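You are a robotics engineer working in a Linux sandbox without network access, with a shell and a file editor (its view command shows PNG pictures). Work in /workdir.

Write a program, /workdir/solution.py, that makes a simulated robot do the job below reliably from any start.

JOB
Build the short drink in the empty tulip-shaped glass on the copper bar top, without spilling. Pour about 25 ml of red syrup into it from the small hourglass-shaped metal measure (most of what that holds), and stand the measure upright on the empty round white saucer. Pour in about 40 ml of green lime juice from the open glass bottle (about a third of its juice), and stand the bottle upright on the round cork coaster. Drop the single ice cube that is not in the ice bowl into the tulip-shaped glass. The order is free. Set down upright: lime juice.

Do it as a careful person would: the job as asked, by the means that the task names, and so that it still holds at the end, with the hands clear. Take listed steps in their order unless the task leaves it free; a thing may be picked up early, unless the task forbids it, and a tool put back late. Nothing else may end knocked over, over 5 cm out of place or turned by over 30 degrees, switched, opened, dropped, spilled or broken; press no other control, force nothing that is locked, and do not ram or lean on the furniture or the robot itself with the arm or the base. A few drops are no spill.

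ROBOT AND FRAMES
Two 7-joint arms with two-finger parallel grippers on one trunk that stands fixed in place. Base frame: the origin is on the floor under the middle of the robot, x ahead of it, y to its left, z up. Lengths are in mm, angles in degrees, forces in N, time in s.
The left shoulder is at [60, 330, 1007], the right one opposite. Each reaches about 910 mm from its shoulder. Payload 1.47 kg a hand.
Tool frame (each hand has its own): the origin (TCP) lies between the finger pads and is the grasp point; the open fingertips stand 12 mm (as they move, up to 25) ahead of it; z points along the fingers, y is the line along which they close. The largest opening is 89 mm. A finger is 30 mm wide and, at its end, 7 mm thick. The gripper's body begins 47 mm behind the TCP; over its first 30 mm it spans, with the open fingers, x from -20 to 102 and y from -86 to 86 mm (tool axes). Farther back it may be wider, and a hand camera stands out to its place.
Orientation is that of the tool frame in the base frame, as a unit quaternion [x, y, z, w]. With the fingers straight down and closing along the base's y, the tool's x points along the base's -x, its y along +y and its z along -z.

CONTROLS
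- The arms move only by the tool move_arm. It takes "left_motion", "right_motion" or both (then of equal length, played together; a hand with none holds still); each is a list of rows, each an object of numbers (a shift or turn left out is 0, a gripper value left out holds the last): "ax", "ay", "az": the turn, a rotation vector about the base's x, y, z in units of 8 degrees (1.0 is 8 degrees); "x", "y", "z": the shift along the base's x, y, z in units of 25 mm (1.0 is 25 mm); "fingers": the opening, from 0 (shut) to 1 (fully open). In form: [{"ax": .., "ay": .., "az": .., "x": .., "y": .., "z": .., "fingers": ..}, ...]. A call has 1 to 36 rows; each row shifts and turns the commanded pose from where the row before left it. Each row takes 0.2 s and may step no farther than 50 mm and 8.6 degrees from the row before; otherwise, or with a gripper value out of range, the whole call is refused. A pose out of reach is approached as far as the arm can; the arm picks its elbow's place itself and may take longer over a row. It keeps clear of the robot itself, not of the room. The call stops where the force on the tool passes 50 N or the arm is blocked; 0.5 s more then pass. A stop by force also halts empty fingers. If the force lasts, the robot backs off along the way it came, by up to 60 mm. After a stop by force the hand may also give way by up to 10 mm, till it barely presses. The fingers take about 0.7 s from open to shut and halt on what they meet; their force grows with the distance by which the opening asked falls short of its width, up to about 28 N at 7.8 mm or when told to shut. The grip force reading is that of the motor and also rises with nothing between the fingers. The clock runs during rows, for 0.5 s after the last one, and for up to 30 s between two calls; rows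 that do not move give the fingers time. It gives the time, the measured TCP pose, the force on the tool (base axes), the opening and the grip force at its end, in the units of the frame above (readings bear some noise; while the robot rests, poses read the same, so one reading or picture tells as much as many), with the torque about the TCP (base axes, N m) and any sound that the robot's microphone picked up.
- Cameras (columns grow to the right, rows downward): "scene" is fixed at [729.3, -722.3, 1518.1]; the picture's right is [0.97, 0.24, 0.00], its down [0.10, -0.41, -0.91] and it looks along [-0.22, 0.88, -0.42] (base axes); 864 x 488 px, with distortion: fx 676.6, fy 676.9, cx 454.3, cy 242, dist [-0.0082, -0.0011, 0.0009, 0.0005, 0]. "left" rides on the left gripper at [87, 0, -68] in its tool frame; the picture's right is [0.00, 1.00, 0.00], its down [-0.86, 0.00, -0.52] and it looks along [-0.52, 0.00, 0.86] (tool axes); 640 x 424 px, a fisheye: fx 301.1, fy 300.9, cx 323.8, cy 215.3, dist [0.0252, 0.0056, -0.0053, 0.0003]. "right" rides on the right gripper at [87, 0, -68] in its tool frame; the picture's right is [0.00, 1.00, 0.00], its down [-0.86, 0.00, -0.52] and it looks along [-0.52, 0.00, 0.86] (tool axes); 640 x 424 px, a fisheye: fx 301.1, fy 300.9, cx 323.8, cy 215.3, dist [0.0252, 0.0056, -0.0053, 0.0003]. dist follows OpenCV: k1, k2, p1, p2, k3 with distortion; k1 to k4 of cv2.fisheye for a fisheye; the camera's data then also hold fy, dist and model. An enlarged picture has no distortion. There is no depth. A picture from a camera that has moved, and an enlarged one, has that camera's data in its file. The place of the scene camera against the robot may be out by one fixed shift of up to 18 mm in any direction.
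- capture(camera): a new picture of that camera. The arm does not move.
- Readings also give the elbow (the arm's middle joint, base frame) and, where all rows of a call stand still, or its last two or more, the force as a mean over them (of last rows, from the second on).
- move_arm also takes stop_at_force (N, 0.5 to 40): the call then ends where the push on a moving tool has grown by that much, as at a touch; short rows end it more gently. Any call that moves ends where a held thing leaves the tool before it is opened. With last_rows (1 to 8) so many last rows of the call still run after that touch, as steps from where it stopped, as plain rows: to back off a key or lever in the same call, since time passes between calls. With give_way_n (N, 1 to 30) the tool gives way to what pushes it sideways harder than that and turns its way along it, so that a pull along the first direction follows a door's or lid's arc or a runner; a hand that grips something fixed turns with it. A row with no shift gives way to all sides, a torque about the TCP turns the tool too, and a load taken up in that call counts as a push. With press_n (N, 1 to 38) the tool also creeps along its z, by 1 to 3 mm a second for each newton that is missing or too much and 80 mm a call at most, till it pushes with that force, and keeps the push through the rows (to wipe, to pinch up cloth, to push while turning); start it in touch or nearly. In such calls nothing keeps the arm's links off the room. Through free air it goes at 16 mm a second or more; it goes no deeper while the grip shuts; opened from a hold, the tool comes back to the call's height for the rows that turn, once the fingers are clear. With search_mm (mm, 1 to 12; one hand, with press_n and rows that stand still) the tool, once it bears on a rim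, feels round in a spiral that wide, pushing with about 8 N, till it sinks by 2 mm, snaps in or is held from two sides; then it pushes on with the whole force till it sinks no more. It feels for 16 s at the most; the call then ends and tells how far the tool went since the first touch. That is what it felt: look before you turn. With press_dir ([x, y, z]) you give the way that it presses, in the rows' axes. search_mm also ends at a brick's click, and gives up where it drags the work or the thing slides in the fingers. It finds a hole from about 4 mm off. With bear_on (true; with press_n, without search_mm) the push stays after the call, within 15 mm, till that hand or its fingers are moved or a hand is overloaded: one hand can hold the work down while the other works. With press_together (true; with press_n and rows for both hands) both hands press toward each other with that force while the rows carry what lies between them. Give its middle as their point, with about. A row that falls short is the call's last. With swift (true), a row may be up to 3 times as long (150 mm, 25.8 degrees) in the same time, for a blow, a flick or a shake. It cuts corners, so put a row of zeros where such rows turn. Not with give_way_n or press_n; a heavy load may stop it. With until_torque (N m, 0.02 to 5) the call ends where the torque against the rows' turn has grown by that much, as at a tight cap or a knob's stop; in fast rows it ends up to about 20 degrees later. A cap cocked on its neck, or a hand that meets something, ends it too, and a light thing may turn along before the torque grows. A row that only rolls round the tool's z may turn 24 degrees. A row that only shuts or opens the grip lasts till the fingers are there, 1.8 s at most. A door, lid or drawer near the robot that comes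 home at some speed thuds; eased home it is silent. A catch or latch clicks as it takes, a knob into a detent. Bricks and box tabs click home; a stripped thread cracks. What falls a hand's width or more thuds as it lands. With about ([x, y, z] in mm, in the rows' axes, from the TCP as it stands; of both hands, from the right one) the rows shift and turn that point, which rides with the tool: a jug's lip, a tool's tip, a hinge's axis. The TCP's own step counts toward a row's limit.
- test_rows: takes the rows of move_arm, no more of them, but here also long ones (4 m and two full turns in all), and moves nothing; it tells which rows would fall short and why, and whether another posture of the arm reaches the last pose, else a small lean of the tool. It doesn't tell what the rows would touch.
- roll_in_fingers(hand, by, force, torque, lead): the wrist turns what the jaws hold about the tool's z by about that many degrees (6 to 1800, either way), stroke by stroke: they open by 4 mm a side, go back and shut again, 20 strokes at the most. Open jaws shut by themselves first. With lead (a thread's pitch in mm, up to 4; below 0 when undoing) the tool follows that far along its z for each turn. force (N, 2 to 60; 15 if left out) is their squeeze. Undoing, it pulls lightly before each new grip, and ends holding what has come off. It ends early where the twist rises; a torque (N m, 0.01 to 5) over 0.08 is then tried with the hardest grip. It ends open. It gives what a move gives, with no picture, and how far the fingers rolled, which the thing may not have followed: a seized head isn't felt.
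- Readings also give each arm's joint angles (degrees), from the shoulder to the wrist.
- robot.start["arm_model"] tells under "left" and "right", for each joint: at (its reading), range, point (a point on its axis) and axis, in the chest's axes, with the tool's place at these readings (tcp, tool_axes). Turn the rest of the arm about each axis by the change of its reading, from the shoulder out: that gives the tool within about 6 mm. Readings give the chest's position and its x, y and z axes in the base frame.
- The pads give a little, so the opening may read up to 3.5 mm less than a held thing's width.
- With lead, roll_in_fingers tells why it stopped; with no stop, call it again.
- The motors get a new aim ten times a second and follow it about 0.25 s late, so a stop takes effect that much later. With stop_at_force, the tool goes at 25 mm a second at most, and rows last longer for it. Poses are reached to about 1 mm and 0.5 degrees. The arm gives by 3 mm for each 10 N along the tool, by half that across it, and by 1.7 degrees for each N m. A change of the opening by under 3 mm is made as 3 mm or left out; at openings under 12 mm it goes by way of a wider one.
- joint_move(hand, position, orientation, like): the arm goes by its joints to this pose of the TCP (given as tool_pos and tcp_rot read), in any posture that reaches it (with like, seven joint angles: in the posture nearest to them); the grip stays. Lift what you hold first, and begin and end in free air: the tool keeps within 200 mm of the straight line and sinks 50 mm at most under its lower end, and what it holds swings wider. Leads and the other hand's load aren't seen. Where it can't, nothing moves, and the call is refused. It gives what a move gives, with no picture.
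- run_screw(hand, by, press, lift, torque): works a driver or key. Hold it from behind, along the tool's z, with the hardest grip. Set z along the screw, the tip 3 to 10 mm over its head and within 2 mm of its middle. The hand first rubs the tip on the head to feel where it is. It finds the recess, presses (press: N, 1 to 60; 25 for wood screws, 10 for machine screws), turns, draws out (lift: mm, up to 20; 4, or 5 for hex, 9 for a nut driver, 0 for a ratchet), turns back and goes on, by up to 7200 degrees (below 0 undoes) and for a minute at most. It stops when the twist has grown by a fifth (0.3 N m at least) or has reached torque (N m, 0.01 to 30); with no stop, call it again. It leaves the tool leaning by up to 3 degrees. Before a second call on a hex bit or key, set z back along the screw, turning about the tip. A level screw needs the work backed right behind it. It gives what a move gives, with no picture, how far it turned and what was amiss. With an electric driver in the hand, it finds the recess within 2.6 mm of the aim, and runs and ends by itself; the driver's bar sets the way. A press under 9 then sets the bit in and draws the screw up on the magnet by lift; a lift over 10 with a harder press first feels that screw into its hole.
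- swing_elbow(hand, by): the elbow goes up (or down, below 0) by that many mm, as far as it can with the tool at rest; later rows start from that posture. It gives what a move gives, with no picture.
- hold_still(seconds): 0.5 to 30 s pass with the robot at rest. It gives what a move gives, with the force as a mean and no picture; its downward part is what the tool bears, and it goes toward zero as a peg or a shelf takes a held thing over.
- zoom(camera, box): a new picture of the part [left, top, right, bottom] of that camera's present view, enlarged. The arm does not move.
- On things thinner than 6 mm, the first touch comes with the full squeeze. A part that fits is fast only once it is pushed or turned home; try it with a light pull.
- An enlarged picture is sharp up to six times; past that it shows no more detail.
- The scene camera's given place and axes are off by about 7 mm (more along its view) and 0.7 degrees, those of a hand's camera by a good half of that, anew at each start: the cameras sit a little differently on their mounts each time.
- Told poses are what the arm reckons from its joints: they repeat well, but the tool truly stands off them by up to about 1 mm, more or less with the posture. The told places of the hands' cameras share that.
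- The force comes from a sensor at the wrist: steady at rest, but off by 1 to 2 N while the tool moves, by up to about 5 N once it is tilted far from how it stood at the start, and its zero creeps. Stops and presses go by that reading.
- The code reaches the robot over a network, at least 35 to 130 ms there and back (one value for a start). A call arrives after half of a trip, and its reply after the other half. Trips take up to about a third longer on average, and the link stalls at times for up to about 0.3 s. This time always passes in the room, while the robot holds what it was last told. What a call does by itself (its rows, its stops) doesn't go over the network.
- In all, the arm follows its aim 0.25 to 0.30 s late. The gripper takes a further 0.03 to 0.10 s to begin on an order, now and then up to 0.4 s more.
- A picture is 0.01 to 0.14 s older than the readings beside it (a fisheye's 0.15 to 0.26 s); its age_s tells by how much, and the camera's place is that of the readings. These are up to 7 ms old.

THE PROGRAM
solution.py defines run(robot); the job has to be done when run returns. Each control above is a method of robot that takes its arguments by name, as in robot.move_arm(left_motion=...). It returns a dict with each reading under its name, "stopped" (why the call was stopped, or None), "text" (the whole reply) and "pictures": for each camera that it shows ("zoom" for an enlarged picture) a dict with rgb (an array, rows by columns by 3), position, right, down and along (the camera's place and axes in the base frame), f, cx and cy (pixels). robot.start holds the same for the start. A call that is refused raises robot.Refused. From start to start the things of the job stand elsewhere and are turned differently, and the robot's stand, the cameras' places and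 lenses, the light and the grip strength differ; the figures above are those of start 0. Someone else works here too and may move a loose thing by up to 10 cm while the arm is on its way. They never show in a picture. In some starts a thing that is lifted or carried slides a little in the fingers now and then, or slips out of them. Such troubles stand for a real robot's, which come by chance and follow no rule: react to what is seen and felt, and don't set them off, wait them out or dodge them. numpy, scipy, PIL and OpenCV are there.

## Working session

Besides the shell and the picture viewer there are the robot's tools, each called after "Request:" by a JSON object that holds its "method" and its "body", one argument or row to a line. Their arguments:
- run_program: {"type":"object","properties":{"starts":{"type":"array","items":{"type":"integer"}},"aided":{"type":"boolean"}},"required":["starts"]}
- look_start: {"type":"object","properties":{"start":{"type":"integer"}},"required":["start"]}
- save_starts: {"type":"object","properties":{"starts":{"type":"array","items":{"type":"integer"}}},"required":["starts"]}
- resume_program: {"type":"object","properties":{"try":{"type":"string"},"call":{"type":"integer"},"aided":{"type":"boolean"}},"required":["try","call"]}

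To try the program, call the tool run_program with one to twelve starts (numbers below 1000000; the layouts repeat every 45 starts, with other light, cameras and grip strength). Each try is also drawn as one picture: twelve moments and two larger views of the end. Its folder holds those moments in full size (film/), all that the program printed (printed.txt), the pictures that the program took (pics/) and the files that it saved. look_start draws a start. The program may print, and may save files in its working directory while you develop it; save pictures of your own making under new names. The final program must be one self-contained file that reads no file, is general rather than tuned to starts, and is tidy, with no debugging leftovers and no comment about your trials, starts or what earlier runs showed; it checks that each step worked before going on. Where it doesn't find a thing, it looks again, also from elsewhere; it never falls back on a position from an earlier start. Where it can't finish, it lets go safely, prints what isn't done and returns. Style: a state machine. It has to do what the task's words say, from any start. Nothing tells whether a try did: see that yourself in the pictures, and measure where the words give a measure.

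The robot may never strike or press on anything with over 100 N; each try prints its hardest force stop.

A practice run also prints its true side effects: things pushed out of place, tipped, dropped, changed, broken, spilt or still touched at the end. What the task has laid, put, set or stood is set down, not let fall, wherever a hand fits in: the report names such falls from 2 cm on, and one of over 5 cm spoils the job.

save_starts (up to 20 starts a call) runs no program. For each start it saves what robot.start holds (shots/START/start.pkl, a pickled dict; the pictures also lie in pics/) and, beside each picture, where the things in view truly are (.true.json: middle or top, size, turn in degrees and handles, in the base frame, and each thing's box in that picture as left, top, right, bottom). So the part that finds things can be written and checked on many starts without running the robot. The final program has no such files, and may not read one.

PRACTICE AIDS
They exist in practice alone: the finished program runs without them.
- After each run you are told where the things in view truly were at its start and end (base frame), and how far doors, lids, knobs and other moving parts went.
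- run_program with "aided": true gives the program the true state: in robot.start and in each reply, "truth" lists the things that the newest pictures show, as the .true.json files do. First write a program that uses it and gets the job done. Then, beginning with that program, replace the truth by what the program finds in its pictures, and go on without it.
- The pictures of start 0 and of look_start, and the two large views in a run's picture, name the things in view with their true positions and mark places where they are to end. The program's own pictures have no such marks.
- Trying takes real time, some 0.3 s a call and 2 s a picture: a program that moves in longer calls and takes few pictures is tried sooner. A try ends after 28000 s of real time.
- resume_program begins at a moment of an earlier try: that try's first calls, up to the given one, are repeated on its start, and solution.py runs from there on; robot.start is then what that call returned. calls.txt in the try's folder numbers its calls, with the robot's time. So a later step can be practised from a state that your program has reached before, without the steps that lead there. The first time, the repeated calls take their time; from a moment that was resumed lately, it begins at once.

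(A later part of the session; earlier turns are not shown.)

```bash
cd /workdir; ls parts dev; wc -l parts/*.py; cat /tmp/ed.py; cat /tmp/q41.py
```

```text
dev:
base.py
build.py
cam.py
carve.py
carve2.py
crop.py
draw.py
env.py
hull.py
ikfit.py
kin.py
last.sh
lay.py
lay2.py
links.pkl
mont.py
nullfit.py
nullfit2.py
offjob.py
offplan.py
offreal.py
p.py
parts_v5_cautious
shots.py
solution_clean_v1.py
solution_clean_v2.py
solution_clean_v3.py
solution_clean_v4.py
solution_v5_cautious_unvalidated.py
static.py
variant.json
verify.py
x_common.py
x_drip.py
x_e1.py
x_e2.py
x_e3.py
x_exp.py
x_from.py
x_hand.py
x_inj.py
x_inj2.py
x_job.py
x_lean.py
x_lift.py
x_lift2.py
x_null.py
x_pour.py
x_resume1.py
x_rim.py
x_shoot.py
x_slosh.py
x_stop.py
x_sunk.py
x_syr.py
x_way.py

parts:
a_head.py
b_things.py
c_arm.py
d_plan.py
e_rig.py
f_view.py
g_survey.py
h_scout.py
i_job.py
    90 parts/a_head.py
   165 parts/b_things.py
   225 parts/c_arm.py
   380 parts/d_plan.py
   199 parts/e_rig.py
   255 parts/f_view.py
   156 parts/g_survey.py
   100 parts/h_scout.py
   396 parts/i_job.py
  1966 total
def sub(f, a, b, n=1):
    p='/workdir/parts/'+f if '/' not in f else f
    s=open(p).read(); assert s.count(a)>=1, (f, a[:60]); assert n==0 or s.count(a)==n, (f, a[:60], s.count(a)); open(p,'w').write(s.replace(a,b))
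def between(f, a, b, new):
    p='/workdir/parts/'+f if '/' not in f else f
    s=open(p).read(); i=s.index(a); j=len(s) if b is None else s.index(b,i); open(p,'w').write(s[:i]+new+s[j:])
exec(open('/workdir/dev/env.py').read())
ims=[]
for run,s,g,E in pickle.load(open('/tmp/sag.pkl','rb')):
    name,hand,pl=s['hold']; place,rot=s['poses'][hand]; foot=place+rot@pl['foot']; t=s['truth'][name]
    gl=true_foot(s,'glass'); seen=fit_standing([job_view(g,E)],'glass',gl,reach=18.)[0]; off=seen-gl
    view=job_view(s,E); res=[]
    for shift,lean in ((0*off,0.),(off,0.),(off,12.)):
        f=foot+shift; aside=np.cross(UP,heading(bearing(f-view.position)))
        def pose_of(x):
            R=turn(x[:,2:]*rot[:,1]); return place+shift+apply(R,foot-place-(15+x[:,:1])*UP)+x[:,1:2]*aside,R
        x,m=fit_pose([view],name,pose_of,[(24.,1.5),(4.5 if shift.any() else 6.,1.5),(lean,2.)]); res.append('%5.1f %4.1f %5.1f m%.2f'%(15+x[0],x[1],x[2],m))
    print(run[:3],run[9:].ljust(3),name[0],'true %5.1f t%2d'%(foot[2]+SHAPES[name].height/2-t['centre'][2],t['tilt']),'|',' | '.join(res),'| side %.1f'%abs(unit(foot-view.position)@rot[:,1]))
```

```bash
cd /workdir; cat parts/f_view.py
```

```text
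# ---------------------------------------------------------------- pictures

GRAIN = 1.2                             # pixels to a mm, at the most, at which outlines are sought
CUBE_SHARE = 0.12                       # of the top of the drink that a floating cube covers at least
MENISCUS = 1.5                          # the drink stands this much higher at the wall of the glass


class View:
    """A picture with the place and lens of its camera, and the parts of it that the robot hides."""

    def __init__(self, picture, camera, balls):
        self.camera, self.rgb = camera, picture["rgb"]
        self.told = np.array(picture["position"]), np.array([picture[axis] for axis in ("right", "down", "along")])
        self.position, self.axes = self.told
        self.focal = np.array([picture["f"], picture.get("fy", picture["f"])])
        self.centre = np.array([picture["cx"], picture["cy"]])
        self.fisheye = picture.get("model") == "fisheye"
        self.dist = np.array(picture.get("dist", np.zeros(5)), float)
        self.balls = balls

    @property
    def logs(self):
        return cv2.LUT(self.rgb, np.log(np.arange(12.0, 268.0, dtype=np.float32)))

    def mount(self, error):
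        """Corrects the told pose by a turn (degrees) and a shift, both in the camera's own axes."""
        position, axes = self.told
        self.position, self.axes = position + error[3:] @ axes, turn(error[:3]).T @ axes
        return self

    def project(self, points):
        local = (points - self.position) @ self.axes.T
        off = np.maximum(np.hypot(local[..., 0], local[..., 1]), 1e-9)
        if self.fisheye:
            angle = np.minimum(np.arctan2(off, local[..., 2]), 1.5)
            reach = angle * np.polyval(np.r_[self.dist[3::-1], 1.0], angle * angle)
        else:
            slope = np.minimum(off / np.maximum(local[..., 2], 1e-9), 2.0)
            reach = slope * np.polyval(np.r_[self.dist[1::-1], 1.0], slope * slope)
        return local[..., :2] * (reach / off)[..., None] * self.focal + self.centre

    def rays(self, pixels):
        """Directions of pixels in the camera's own axes."""
        flat = (pixels - self.centre) / self.focal
        angle = reach = np.maximum(np.linalg.norm(flat, axis=-1, keepdims=True), 1e-9)
        for _ in range(5 * self.fisheye):
            angle = reach / np.polyval(np.r_[self.dist[3::-1], 1.0], angle * angle)
        angle = angle if self.fisheye else np.arctan(reach)
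        return np.concatenate([flat * np.sin(angle) / reach, np.cos(angle)], -1)

    def on_plane(self, rays, height=0.0):
        rays = rays @ self.axes
        return self.position + rays * (TABLE + height - self.position[2]) / rays[..., 2:]

    @cached_property
    def clear(self):
        """1 where the picture shows the room, 0 where one of the balls or the edge of the lens hides it."""
        (rows, columns), balls = self.rgb.shape[:2], self.balls
        rays = self.rays(np.stack(np.meshgrid(np.arange(0.5, columns, 2), np.arange(0.5, rows, 2)), -1))
        local = (balls[:, :3] - self.position) @ self.axes.T
        away = np.linalg.norm(local, axis=1)
        outside = away > balls[:, 3] + 5.0
        limits = np.sqrt(1 - (balls[outside, 3] / away[outside]) ** 2)
        clear = (rays @ unit(local[outside]).T < limits).all(-1) & (rays[..., 2] > np.cos(np.radians(58.0)))
        if self.camera in HANDS:
            clear &= rays[..., 1] < 0.6 * rays[..., 2]      # the body of the gripper
        return cv2.resize(clear.astype(np.uint8), (columns, rows))

    def shows(self, points):
        return self.sample(self.clear, points) > 0

    def sample(self, image, points):
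        """Values of an image of this view at points in the room; 0 outside of it."""
        pixels = self.project(points).astype(np.float32)
        return cv2.remap(image, pixels.reshape(len(pixels), -1, 2), None, cv2.INTER_LINEAR).reshape(
            points.shape[:-1] + image.shape[2:])


def blur(image, sigma):
    return cv2.GaussianBlur(image, (0, 0), sigma)


def edge_field(logs):
    """Edges as vectors at twice the angle of their normal, nearly 1 long where they stand out."""
    logs = blur(logs, 0.6)
    across, along = cv2.Sobel(logs, -1, 0, 1, scale=0.125), cv2.Sobel(logs, -1, 1, 0, scale=0.125)
    parts = across ** 2 - along ** 2, 2 * across * along, across ** 2 + along ** 2
    tensor = blur(np.stack([part.mean(-1) for part in parts], -1), 0.8)
    return tensor[..., :2] / (tensor[..., 2] + 0.7 * blur(tensor[..., 2], 3.5) + 0.016 ** 2)[..., None]


def plane_grid(low, high, cell):
    """Points on the bar top; x grows with the row and y with the column."""
    return on_table(np.stack(np.meshgrid(*(np.arange(a, b, cell) for a, b in zip(low, high)), indexing="ij"), -1))


def mount_errors(views):
    """How each hand camera sits off its told pose, from the pattern of the bar top seen from many places."""
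    cell, half, reach = 1.5, 16, 10
    grid = plane_grid((TABLE_FRONT, -650.0), (1050.0, 650.0), cell)
    margin = half + reach
    rows, columns = np.mgrid[margin:grid.shape[0] - margin:20, margin:grid.shape[1] - margin:20].reshape(2, -1)
    errors, sizes = np.zeros((2, 6)), np.array([0.4, 0.4, 0.4, 4.0, 4.0, 4.0])
    for _ in range(2):
        patterns, merits, sightings = [], [], []
        for view in views:
            view.mount(errors[HANDS.index(view.camera)])
            grey = view.sample(view.logs.mean(-1), grid)
            pattern = blur(grey, 1.0) - blur(grey, 4.0)
            patterns.append(pattern / np.sqrt(blur(pattern ** 2, 5.0) + 1e-5))
            whole = ndimage.minimum_filter(view.shows(grid) & (np.abs(pattern) < 0.12), 2 * half + 1)
            merits.append(whole[rows, columns] * unit(view.position - grid[rows, columns])[:, 2])
        for row, column, merit in zip(rows, columns, np.transpose(merits)):
            first, *others = np.argsort(-merit)[:max((merit > 0.55).sum(), 1)]
            patch = patterns[first][row - half:row + half + 1, column - half:column + half + 1]
            for other in others:
                window = patterns[other][row - margin:row + margin + 1, column - margin:column + margin + 1]
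                match, shift = peak(cv2.matchTemplate(window, patch, cv2.TM_CCOEFF_NORMED))
                if match > 0.55:
                    spot = grid[row, column]
                    sightings += [(first, spot), (other, spot + np.r_[cell * (shift - reach), 0.0])]
        if len(sightings) < 60:
            raise Trouble("the bar top shows too little pattern")
        index, spots = (np.array(part) for part in zip(*sightings))
        rays = {i: (spots[index == i] - view.position) @ view.axes.T for i, view in enumerate(views)}

        def misfit(x):
            for i, view in enumerate(views):
                spots[index == i] = view.mount(x.reshape(2, 6)[HANDS.index(view.camera)]).on_plane(rays[i])
            return np.r_[(spots[::2] - spots[1::2])[:, :2].ravel(), (x.reshape(2, 6) / sizes).ravel()]

        for scale in (3.0, 0.7):
            fit = optimize.least_squares(misfit, errors.ravel(), loss="cauchy", f_scale=scale)
            errors = fit.x.reshape(2, 6)
    return dict(zip(HANDS, errors))


def peak(scores):
    """The highest score and its place, to a fraction of a cell."""
    index = np.array(np.unravel_index(np.argmax(scores), scores.shape))
    top, place = scores[tuple(index)], index.astype(float)
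    for axis, step in enumerate(np.eye(scores.ndim, dtype=int)):
        if 0 < index[axis] < scores.shape[axis] - 1:
            before, after = scores[tuple(index - step)], scores[tuple(index + step)]
            place[axis] += (after - before) / (4 * top - 2 * before - 2 * after + 1e-9)
    return float(top), place


def outline_match(view, name, feet, rots):
    """How well a picture shows the lines of a thing in each of these nearby poses, and what share is in sight."""
    foot, rot = feet[len(feet) // 2], rots[len(rots) // 2]
    points, directions = SHAPES[name].lines((view.position - foot) @ rot, standing=foot[2] < TABLE + 20.0)
    spots = foot + points @ rot.T
    run = view.project(spots + 0.1 * directions @ rot.T) - view.project(spots)
    twice = 2 * np.arctan2(-run[:, 1], run[:, 0])
    shrink = min(1.0, GRAIN * np.linalg.norm(spots.mean(0) - view.position) / view.focal[0])
    edges = cv2.resize(edge_field(cv2.resize(view.logs, None, fx=shrink, fy=shrink, interpolation=cv2.INTER_AREA)),
                       view.clear.shape[::-1])
    seen = view.shows(spots[None])[0]
    if not seen.any():
        return np.zeros(len(feet)), 0.0
    found = view.sample(edges, feet[:, None] + points[seen] @ np.swapaxes(rots, 1, 2))
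    return (found[..., 0] * np.cos(twice[seen]) + found[..., 1] * np.sin(twice[seen])).mean(1), seen.mean()


def fit_pose(views, name, pose_of, spans):
    """The parameters, within these (reach, step) spans, of the pose that the pictures show best, and its match."""
    axes = [step * np.arange(-round(reach / step), round(reach / step) + 1) for reach, step in spans]
    grid = np.stack(np.meshgrid(*axes, indexing="ij"), -1)
    matches, shares = zip(*(outline_match(view, name, *pose_of(grid.reshape(-1, len(spans)))) for view in views))
    match, index = peak((np.dot(shares, matches) / max(sum(shares), 0.3)).reshape(grid.shape[:-1]))
    return grid.reshape(-1, len(spans))[0] + index * [step for _, step in spans], match


def fit_standing(views, name, foot, yaw=0.0, reach=9.0, yaw_reach=12.0):
    """The foot and the turn of a thing that stands near this place, and how well the pictures show it there."""
    def pose_of(x):
        return foot + x * [1.0, 1.0, 0.0], turn((yaw + x[:, 2:]) * UP)

    x, match = fit_pose(views, name, pose_of, [(reach, 1.0), (reach, 1.0), (yaw_reach * (name == "cube"), 3.0)])
    return foot + x * [1.0, 1.0, 0.0], yaw + x[2], match


def confirm(view, name, foot, yaw=0.0, slack=8.0):
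    """The foot and the turn of a thing as the picture shows it; Trouble if it is not in line with this place."""
    fitted, yaw, match = fit_standing([view], name, foot, yaw, reach=18.0, yaw_reach=18.0)
    aside = np.linalg.norm(np.cross(fitted - foot, unit(foot - view.position)))
    if match < (0.25 if SHAPES[name].clear else 0.16) or aside > slack:
        raise Trouble(f"the {name} is not seen where it was")
    return fitted, yaw


def fit_sunk(view, name, foot):
    """How far a vessel that is held upright hangs under this place of its foot; 0 unless the picture shows it."""
    middle, aside = 15.0, np.cross(UP, heading(bearing(foot - view.position)))

    def pose_of(x):
        return foot - (middle + x[:, :1]) * UP + x[:, 1:] * aside, np.tile(np.eye(3), (len(x), 1, 1))

    x, match = fit_pose([view], name, pose_of, [(24.0, 1.5), (6.0, 1.5)])
    return middle + x[0] if match > 0.2 else 0.0


class Gauge:
    """Reads the level of the drink off the far wall of the glass, in pictures that are all taken from one place."""

    HEIGHTS = np.arange(8.0, 56.0, 0.1)
    DEPTH = np.array([1.0, -3.0, 1.0])      # weights of log colours: the drink is redder and darker than the copper

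    def __init__(self, view, glass):
        shape, heights = SHAPES["glass"], self.HEIGHTS[:, None, None]
        arc = heading(bearing(glass - view.position) + np.linspace(-60.0, 60.0, 61))
        self.glass, self.wall = glass, glass + heights * UP + shape.bore_at(np.maximum(heights, 17.0)) * arc
        rays = view.position - self.wall
        at_rim = np.linalg.norm((self.wall - glass + rays * (shape.height - heights) / rays[..., 2:])[..., :2], axis=-1)
        self.in_sight = (at_rim < shape.rim - 2.0) | (at_rim > shape.rim + 12.0)     # not hidden by the near rim
        self.first, self.level = self.colours(view), 0.0

    def find_level(self, last):
        """Seeks the top of the drink in the first picture; of several edges, the one nearest to its last level."""
        depth = self.first @ self.DEPTH
        edges = self.HEIGHTS[25:-25][np.percentile(depth[:-50] - depth[50:], 40, axis=1) > 0.2]
        if len(edges):
            self.level = self.edge(depth, edges[np.argmin(np.abs(edges - MENISCUS - last))], 3.5) - MENISCUS

    def colours(self, view):
        return view.sample(blur(view.logs, 1.2), self.wall)

    def edge(self, values, near, reach):
        """The height, near this one, at which values on the wall fall most steeply."""
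        slopes = np.maximum(ndimage.gaussian_filter1d(values, 5.0, axis=0, order=1), -0.06)
        rise = (slopes * self.in_sight).sum(1)
        return self.HEIGHTS[np.argmin(np.where(np.abs(self.HEIGHTS - near) < reach, rise, np.inf))]

    def follow(self, view):
        """Raises the level to the top of the band that has changed in colour since the first picture."""
        confirm(view, "glass", self.glass)
        change = self.colours(view) - self.first
        change -= np.median(change[-100:][self.in_sight[-100:]], 0)     # the camera sets its exposure anew
        change = np.maximum(np.abs(change).max(-1), np.abs(change @ self.DEPTH) / 2.0)
        votes = (np.minimum(change / 0.1 - 1, 1) * self.in_sight).mean(1) * (self.HEIGHTS > self.level + MENISCUS)
        if np.cumsum(votes).max() > 3.0:
            self.level = max(self.edge(change, self.HEIGHTS[np.argmax(np.cumsum(votes))], 1.5) - MENISCUS, self.level)


def drink_top(view, glass, level):
    """The log colours of the top of the drink."""
    radii = 24.0 * np.sqrt(np.linspace(0, 1, 12))[:, None, None]
    points = glass + level * UP + radii * heading(np.arange(0, 360, 10.0))
    return view.sample(blur(view.logs, 1.0), points).reshape(-1, 3)


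def cube_share(top):
    """How much of the top of the drink is pale, as it is where an ice cube floats."""
    return np.mean(top[:, 1] > np.percentile(top[:, 1], 20) + 0.5)
```

```bash
cd /workdir; cat parts/i_job.py
```

```text
# ---------------------------------------------------------------- one hold of a thing

class Hold:
    """Carries out one move: takes the thing up, carries it, tips it and lets it go, with the other hand watching."""

    def __init__(self, rig, scout, room, move):
        self.rig, self.scout, self.room = rig, scout, room
        self.name, self.pours, self.spot, self.hand, self.plan = move.name, move.pours, move.spot, move.hand, move.plan
        self.hint, self.watcher, self.origin = move.plan, OTHER[move.hand], room.things[move.name]
        self.pace = BRIMFUL if move.name == "measure" else STEADY
        self.width = None       # between the fingers, while the thing is off its support
        self.retreat = None     # the opening and the place that get the hand clear, while it is round a standing thing
        self.trail = []         # the places of its foot, and the headings of the hand, that it has been carried through

    def planner(self, effort=0.3):
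        room = replace(self.room, other=self.rig.outline(self.watcher))
        return Planner(self.rig.arms[self.hand], room, effort, self.hint)

    def present(self):
        """The plan, to be continued from where the arm is now."""
        place, rot = self.rig.pose(self.hand)
        return Batch(self.plan, q=self.rig.joints(self.hand)[None], cost=np.zeros(1),
                     at=place + self.plan["foot"] @ rot.T, yaw=bearing(rot[None, :, 1]) + 90.0)

    def replan(self, pours, spot):
        """Plans the rest of the move anew; tells whether there is a way."""
        for effort in (0.3, 1.5):
            planner, plans = self.planner(effort), self.present()
            plans = planner.set_downs(planner.pours(plans, self.name) if pours else plans, self.name, spot)
            if len(plans):
                self.plan = self.hint = plans.best()
                return True
        return False

    def reach(self):
        """Takes the open hand near the thing and makes sure that it is there."""
        plan, opening = self.plan, self.plan["opening"][0]
        self.rig.fingers(self.hand, opening, opening)
        self.rig.travel(self.hand, plan["ready_q"][0], self.planner().room)
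        foot, yaw = confirm(self.scout.capture(self.hand), self.name, self.origin, self.room.cube_yaw, 6.0)
        self.origin = self.room.things[self.name] = (self.origin + foot) / 2
        self.plan = self.planner().approaches(plan, self.name, self.rig.joints(self.hand), yaw - self.room.cube_yaw)
        if not len(self.plan):
            raise NoWay(f"no free way in to the {self.name}")

    def grasp(self):
        place, rot = upright_pose(self.plan, self.origin, self.plan["grasp_yaw"])
        ready, opening, width = place + self.plan["way_in"], self.plan["opening"][0], self.plan["width"][0]
        self.retreat = opening, ready
        self.rig.glide(self.hand, ready, rot, CAREFUL)
        self.rig.glide(self.hand, place, rot, CAREFUL)
        self.rig.fingers(self.hand, *np.arange(min(width + 9.0, opening), width - 9.0, -3.2), 0.0, 0.0)
        if abs(self.rig.opening(self.hand) - width) > 5.0:
            raise Trouble(f"the fingers did not close on the {self.name}")
        self.width, self.retreat = self.rig.opening(self.hand), None
        self.trail.append((self.origin + HOVER * UP, self.plan["grasp_yaw"]))
        self.glide(place + HOVER * UP, rot, self.pace)

    def glide(self, places, rots, pace):
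        self.rig.glide(self.hand, places, rots, pace)
        if abs(self.rig.opening(self.hand) - self.width) > 5.0:
            raise Trouble(f"the {self.name} slipped in the fingers")

    def carry(self, step):
        """Carries the thing along a planned way, coming to rest at each corner."""
        places, rots = (np.concatenate(part) for part in zip(*carry_keys(self.plan, step)))
        for leg in (slice(1, 2), slice(2, 4), slice(4, 5)):
            self.glide(places[leg], rots[leg], self.pace)
            self.trail += zip(self.plan[step + "_feet"][0, leg], self.plan[step + "_yaws"].T[leg])

    def watch(self, name, heights, path=None, halt=0.0):
        """Has the other hand look at a thing at these heights; gives the thing's foot as that hand's camera has it.

        It keeps out of this arm's coming path, and sees past the arm both now and at a halt so far along that path.
        """
        arm, foot, postures = self.rig.arms[self.hand], self.room.things[name], self.rig.joints(self.hand)[None]
        if path:
            postures = np.r_[postures, arm.follow(postures, path[0][None], path[1][None])[0][0]]
        centres, radii, tcp, tool = arm.body(postures, self.rig.opening(self.hand))
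        load = tcp[:, None] + held_points(self.plan, self.name)[0] @ np.swapaxes(tool, 1, 2)
        halts = [0, round(halt * (len(postures) - 1))]
        balls = np.r_[as_balls(centres[halts], radii), as_balls(load[halts], 8.0)]
        outlines = np.concatenate([arm.outline(postures), as_balls(load.mean(1), 100.0)[:, None]], 1)[::4]
        targets = foot + np.concatenate([SHAPES[name].ring(height) for height in heights])
        self.scout.watch(self.watcher, targets, self.room.without(name, self.name), balls, outlines)
        return confirm(self.close_up(name), name, foot, slack=10.0)[0]

    def close_up(self, name):
        shape = SHAPES[name]
        return self.scout.close_up(self.watcher, self.room.things[name] + shape.height / 2 * UP, 40.0 + shape.radius)

    def rest_watcher(self):
        load = np.r_[self.rig.pose(self.hand)[0] + 30.0 * UP, 110.0]
        self.scout.rest(self.watcher, replace(self.scout.sky, other=np.r_[self.rig.outline(self.hand), [load]]))

    def check_sag(self):
        """Has the watching camera make sure that the vessel has not sunk in the fingers."""
        place, rot = self.rig.pose(self.hand)
        foot = place + rot @ self.plan["foot"][0]
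        view = self.scout.close_up(self.watcher, foot + SHAPES[self.name].height / 2 * UP, 130.0)
        sunk = fit_sunk(view, self.name, foot)
        if sunk > 8.0:
            self.plan["foot"] = self.plan["foot"] - sunk * UP @ rot
            raise Trouble(f"the {self.name} has sunk in the fingers")

    def tipped(self, tilts):
        places, rots = pour_poses(self.plan, self.name, self.room.things["glass"], tilts)
        return places[0], rots[0]

    def tip(self, start, end, pace, rise=0.0):
        shares = np.linspace(0, 1, 13)[1:]
        places, rots = self.tipped(start + shares * (end - start))
        self.glide(places + rise * shares[:, None] * UP, rots, pace)

    def set_down(self):
        """Lowers the thing till it bears, and lets go."""
        place, rot = upright_pose(self.plan, self.plan["stand_at"], self.plan["stand_yaw"])
        self.rig.lower(self.hand, place[0], rot[0])
        self.let_go()

    def let_go(self):
        self.room.things[self.name] = self.plan["stand_at"][0]
        self.width, self.retreat = None, (self.plan["release"][0], self.rig.pose(self.hand)[0] + self.plan["way_out"])
        self.back_off()

    def back_off(self):
        (opening, place), width = self.retreat, self.rig.opening(self.hand)
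        self.rig.fingers(self.hand, *np.minimum([width + 3.0, width + 7.0, opening, opening], opening))
        self.retreat = None
        self.rig.glide(self.hand, place, self.rig.pose(self.hand)[1][None], CAREFUL)

    def put_back(self):
        """Takes the thing back the way that it came, higher if it has sunk in the fingers, and stands it down."""
        shape, width = SHAPES[self.name], self.rig.opening(self.hand)
        held_at = -self.plan["foot"][0] @ tool_axes(0.0, self.plan["pitch"][0])[2]
        heights = np.arange(held_at, shape.height)
        now_at = heights[np.argmin(np.abs(2 * shape.radius_at(heights) - width))]
        sunk = now_at - held_at if abs(width - self.width) > 3.0 else 0.0
        self.width = width
        self.rig.shift(self.hand, sunk * UP, self.pace)
        while self.trail:
            foot, yaw = self.trail[-1]
            self.glide(*upright_pose(self.plan, foot + sunk * UP, yaw), self.pace)
            self.trail.pop()
        self.plan.update(stand_at=self.origin[None], stand_yaw=self.plan["grasp_yaw"], release=self.plan["opening"],
                         way_out=self.plan["way_in"])
        self.set_down()

    def abandon(self):
        """Ends the move after a setback, with the hand empty and clear."""
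        if self.width is not None:
            self.rig.wait(1.0)
            if self.rig.opening(self.hand) > 12.0:
                self.rest_watcher()
                self.put_back()
            else:
                place = self.rig.pose(self.hand)[0]
                self.room.things[self.name] = on_table(self.present()["at"][0, :2])
                self.width, self.retreat = None, (self.plan["opening"][0], place + self.plan["way_in"])
        if self.retreat is not None:
            self.back_off()


# ---------------------------------------------------------------- the job

class State(Enum):
    SURVEY = auto()
    PLAN = auto()
    TAKE = auto()
    BRING = auto()
    POUR = auto()
    DELIVER = auto()
    STAND = auto()
    DROP = auto()
    RECOVER = auto()
    GIVE_UP = auto()
    DONE = auto()


class Job:
    """The state machine: each state is the method of that name, which gives the next state or raises Trouble."""

    MOST_SETBACKS = 7
    LEAST_FLOW = 7.5    # ml that a further degree of tilt gives at the least, once the juice runs

    def __init__(self, robot):
        self.rig = Rig(robot)
        self.scout = Scout(self.rig)
        self.room, self.moves, self.hold = None, [], None
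        self.to_pour = {name: pour.amount for name, pour in POURS.items()}
        self.to_stand = set(TASKS)
        self.level = 0.0        # of the drink, as it was last seen
        self.bases = {}         # the level at which each pour began

    def run(self):
        state, setbacks = State.SURVEY, 0
        while state is not State.DONE:
            try:
                state = getattr(self, state.name.lower())()
            except Trouble as trouble:
                print(f"Setback in state {state.name}: {trouble}.")
                setbacks += 4 if state in (State.SURVEY, State.PLAN) else 1
                state = State.RECOVER if setbacks < self.MOST_SETBACKS else State.GIVE_UP

    def survey(self):
        """Finds the things and the clutter, from other places again while something is missing."""
        last, found = self.room.things if self.room else {}, {}
        for scatter in (1.0, 2.0, 2.0):
            sweep = Sweep(self.scout.survey(scatter))
            for name in (name for name in LOOKS if not found.get(name)):
                let_go_in_glass = name == "cube" and name in last and np.hypot(*(last[name] - last["glass"])[:2]) < 40.0
                if let_go_in_glass and found["glass"] and sweep.cube_in(found["glass"][0], self.level):
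                    self.to_stand.discard(name)
                if name != "cube" or name in self.to_stand:
                    stands = [found[stand][0] for stand in ("coaster", "saucer") if name in POURS and found[stand]]
                    found[name] = sweep.find(name, stands, last.get(name))
                else:
                    found.pop(name, None)
            if all(found.values()):
                break
        else:
            raise Trouble("not found: " + ", ".join(name for name in found if not found[name]))
        things = {name: foot for name, (foot, _) in found.items()}
        self.room = Room(Room.field_of(sweep.clutter(things)), things, found.get("cube", (None, 0.0))[1])
        for name in POURS:
            stands = name not in self.to_pour and np.hypot(*(things[name] - things[TASKS[name].stand])[:2]) < 15.0
            self.to_stand = self.to_stand - {name} if stands else self.to_stand | {name}
        return State.PLAN if self.to_stand else State.DONE

    def plan(self):
        """Seeks the moves that do the rest of the job, harder and with less margin while it finds none."""
        resting = {hand: self.rig.outline(hand) for hand in HANDS}
        for effort in (1.0, 2.0, 2.5, 2.5):
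            self.moves = plan_moves(self.rig.arms, self.room, resting, self.to_pour, self.to_stand, effort)
            if self.moves:
                return State.TAKE
            self.room = self.room.eased(4.0)
        raise NoWay("no way was found to do the job")

    def take(self):
        self.hold = Hold(self.rig, self.scout, self.room.eased(3.0), self.moves.pop(0))
        self.hold.reach()
        self.hold.grasp()
        return State.BRING if self.hold.pours else State.DELIVER

    def bring(self):
        """Brings the vessel to the glass, in a posture from which it can be tipped."""
        hold = self.hold
        for _ in range(3):
            if not hold.replan(True, hold.spot):
                break
            hold.carry("pour")
            if len(hold.planner().tips(hold.present(), hold.name)):
                return State.POUR
        raise NoWay(f"no way to pour from the {hold.name}")

    def pour(self):
        """Pours while the other hand's camera gauges the drink."""
        hold, pour = self.hold, POURS[self.hold.name]
        path = hold.tipped(np.linspace(0, pour.most_tilt, 13)[1:])
        glass = hold.watch("glass", (38.0, 60.0), path, pour.pause_tilt / pour.most_tilt)
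        hold.check_sag()
        (self.pour_syrup if hold.name == "measure" else self.pour_juice)(glass)
        short = self.to_pour.pop(hold.name)
        if short > pour.slack:
            print(f"Not done: tipped to its limit, the {hold.name} gave about {short:.0f} ml too little.")
        hold.pace = STEADY
        hold.rest_watcher()
        return State.DELIVER

    def start_gauge(self, glass):
        """Finds the level of the drink; one that differs from the last counts once it is seen a second time."""
        gauge, last = Gauge(self.hold.close_up("glass"), glass), self.level
        if self.bases:
            gauge.find_level(last)
        self.level = gauge.level or last
        if abs(gauge.level - last) > 4.0:
            raise Trouble("the level of the drink is not seen where it was")
        self.bases.setdefault(self.hold.name, gauge.level)
        self.book()
        return gauge

    def read_gauge(self, gauge):
        gauge.follow(self.hold.close_up("glass"))
        self.level = gauge.level
        self.book()

    def book(self):
        """Takes what the drink has gained off what is still to be poured."""
        name, glass = self.hold.name, SHAPES["glass"]
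        gained = glass.volume_at(self.level) - glass.volume_at(self.bases[name])
        self.to_pour[name] = min(self.to_pour[name], POURS[name].amount - gained)

    def pour_syrup(self, glass):
        """Tips the measure at a stroke, as syrup would creep down its side."""
        hold, shape, pour, gauge = self.hold, SHAPES["measure"], POURS["measure"], self.start_gauge(glass)
        keeps, tilt = shape.holds(0.0) - (pour.amount - self.to_pour["measure"]), 0.0
        while self.to_pour["measure"] > pour.slack and tilt < pour.most_tilt:
            keeps -= self.to_pour["measure"]
            tilt = min(shape.tilt_for(keeps) + 0.5, pour.most_tilt)
            hold.glide(*hold.tipped([0.0]), BRIMFUL)
            try:
                self.rig.play(hold.hand, *hold.tipped(tilt * np.array([0.13, 0.42, 0.74, 1.0])), swift=True)
                self.rig.wait(1.5)
            finally:
                hold.tip(tilt, 0.0, BRISK, pour.dip)
            self.rig.wait(1.0)
            self.read_gauge(gauge)
            if self.level == 0:
                raise Trouble("the syrup does not show in the glass")

    def pour_juice(self, glass):
        """Tips the bottle in short pours, each a little farther, and gauges the drink at rest between them."""
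        hold, pour, tilt = self.hold, POURS["bottle"], 83.0
        try:
            hold.tip(0.0, pour.pause_tilt, STEADY)
            gauge, at_first = self.start_gauge(glass), self.to_pour["bottle"]
            while (due := self.to_pour["bottle"]) > pour.slack and tilt < pour.most_tilt:
                step = min(np.clip(due / 15.0, 0.5, 1.4), pour.most_tilt - tilt)
                tilt += step
                try:
                    hold.tip(pour.pause_tilt, tilt, GENTLE)
                    self.rig.wait(2.5)
                finally:
                    hold.tip(tilt, pour.pause_tilt, CAREFUL)
                if at_first - due > 5.0:
                    self.to_pour["bottle"] -= self.LEAST_FLOW * step
                self.read_gauge(gauge)
        finally:
            hold.tip(pour.pause_tilt, 0.0, BRISK)

    def deliver(self):
        """Carries the thing to over its stand, or a spot."""
        if not self.hold.replan(False, self.hold.spot):
            raise NoWay(f"no way on with the {self.hold.name}")
        self.hold.carry("stand")
        return State.DROP if self.hold.name == "cube" and self.hold.spot is None else State.STAND

    def stand(self):
        hold, stand = self.hold, TASKS[self.hold.name].stand
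        if hold.spot is None:
            hold.watch(stand, (SHAPES[stand].height,))
            hold.rest_watcher()
        hold.set_down()
        view = self.scout.capture(hold.hand)
        _, yaw = confirm(view, hold.name, self.room.things[hold.name], hold.plan["stand_yaw"][0], 14.0)
        if hold.name == "cube":
            self.room = replace(self.room, cube_yaw=yaw)
        return self.finish()

    def drop(self):
        hold = self.hold
        place, rot = upright_pose(hold.plan, hold.plan["stand_at"], hold.plan["stand_yaw"])
        places, rots = pose_path([(place, rot), (place + hold.plan["way_out"], rot)], [4])
        glass = hold.watch("glass", (38.0,), (places[0], rots[0]), 1.0)
        before = drink_top(hold.close_up("glass"), glass, self.level)
        hold.glide(place, rot, CAREFUL)
        hold.let_go()
        self.rig.wait(1.0)
        change = np.abs(drink_top(hold.close_up("glass"), glass, self.level) - before).max(1)
        if np.mean(change > 0.2) < CUBE_SHARE:
            raise Trouble("the cube does not show in the glass")
        del self.room.things["cube"]
        hold.rest_watcher()
        return self.finish()

    def finish(self):
        """Ends a move that has worked."""
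        if self.hold.spot is None:
            self.to_stand.remove(self.hold.name)
        self.hold = None
        self.rest()
        return State.TAKE if self.moves else State.DONE

    def rest(self):
        for hand in HANDS:
            self.scout.rest(hand, replace(self.room or self.scout.sky, other=self.rig.outline(OTHER[hand])))

    def recover(self):
        if self.hold:
            self.hold.abandon()
            self.hold = None
        self.rest()
        return State.SURVEY

    def give_up(self):
        with suppress(Trouble):
            self.recover()
        left = [f"pouring from the {name}" for name in self.to_pour]
        left += [f"getting the {name} to the {TASKS[name].stand}" for name in TASKS if name in self.to_stand]
        print("Not done: " + (", ".join(left) or "checking the result") + ".")
        return State.DONE


def run(robot):
    Job(robot).run()
```

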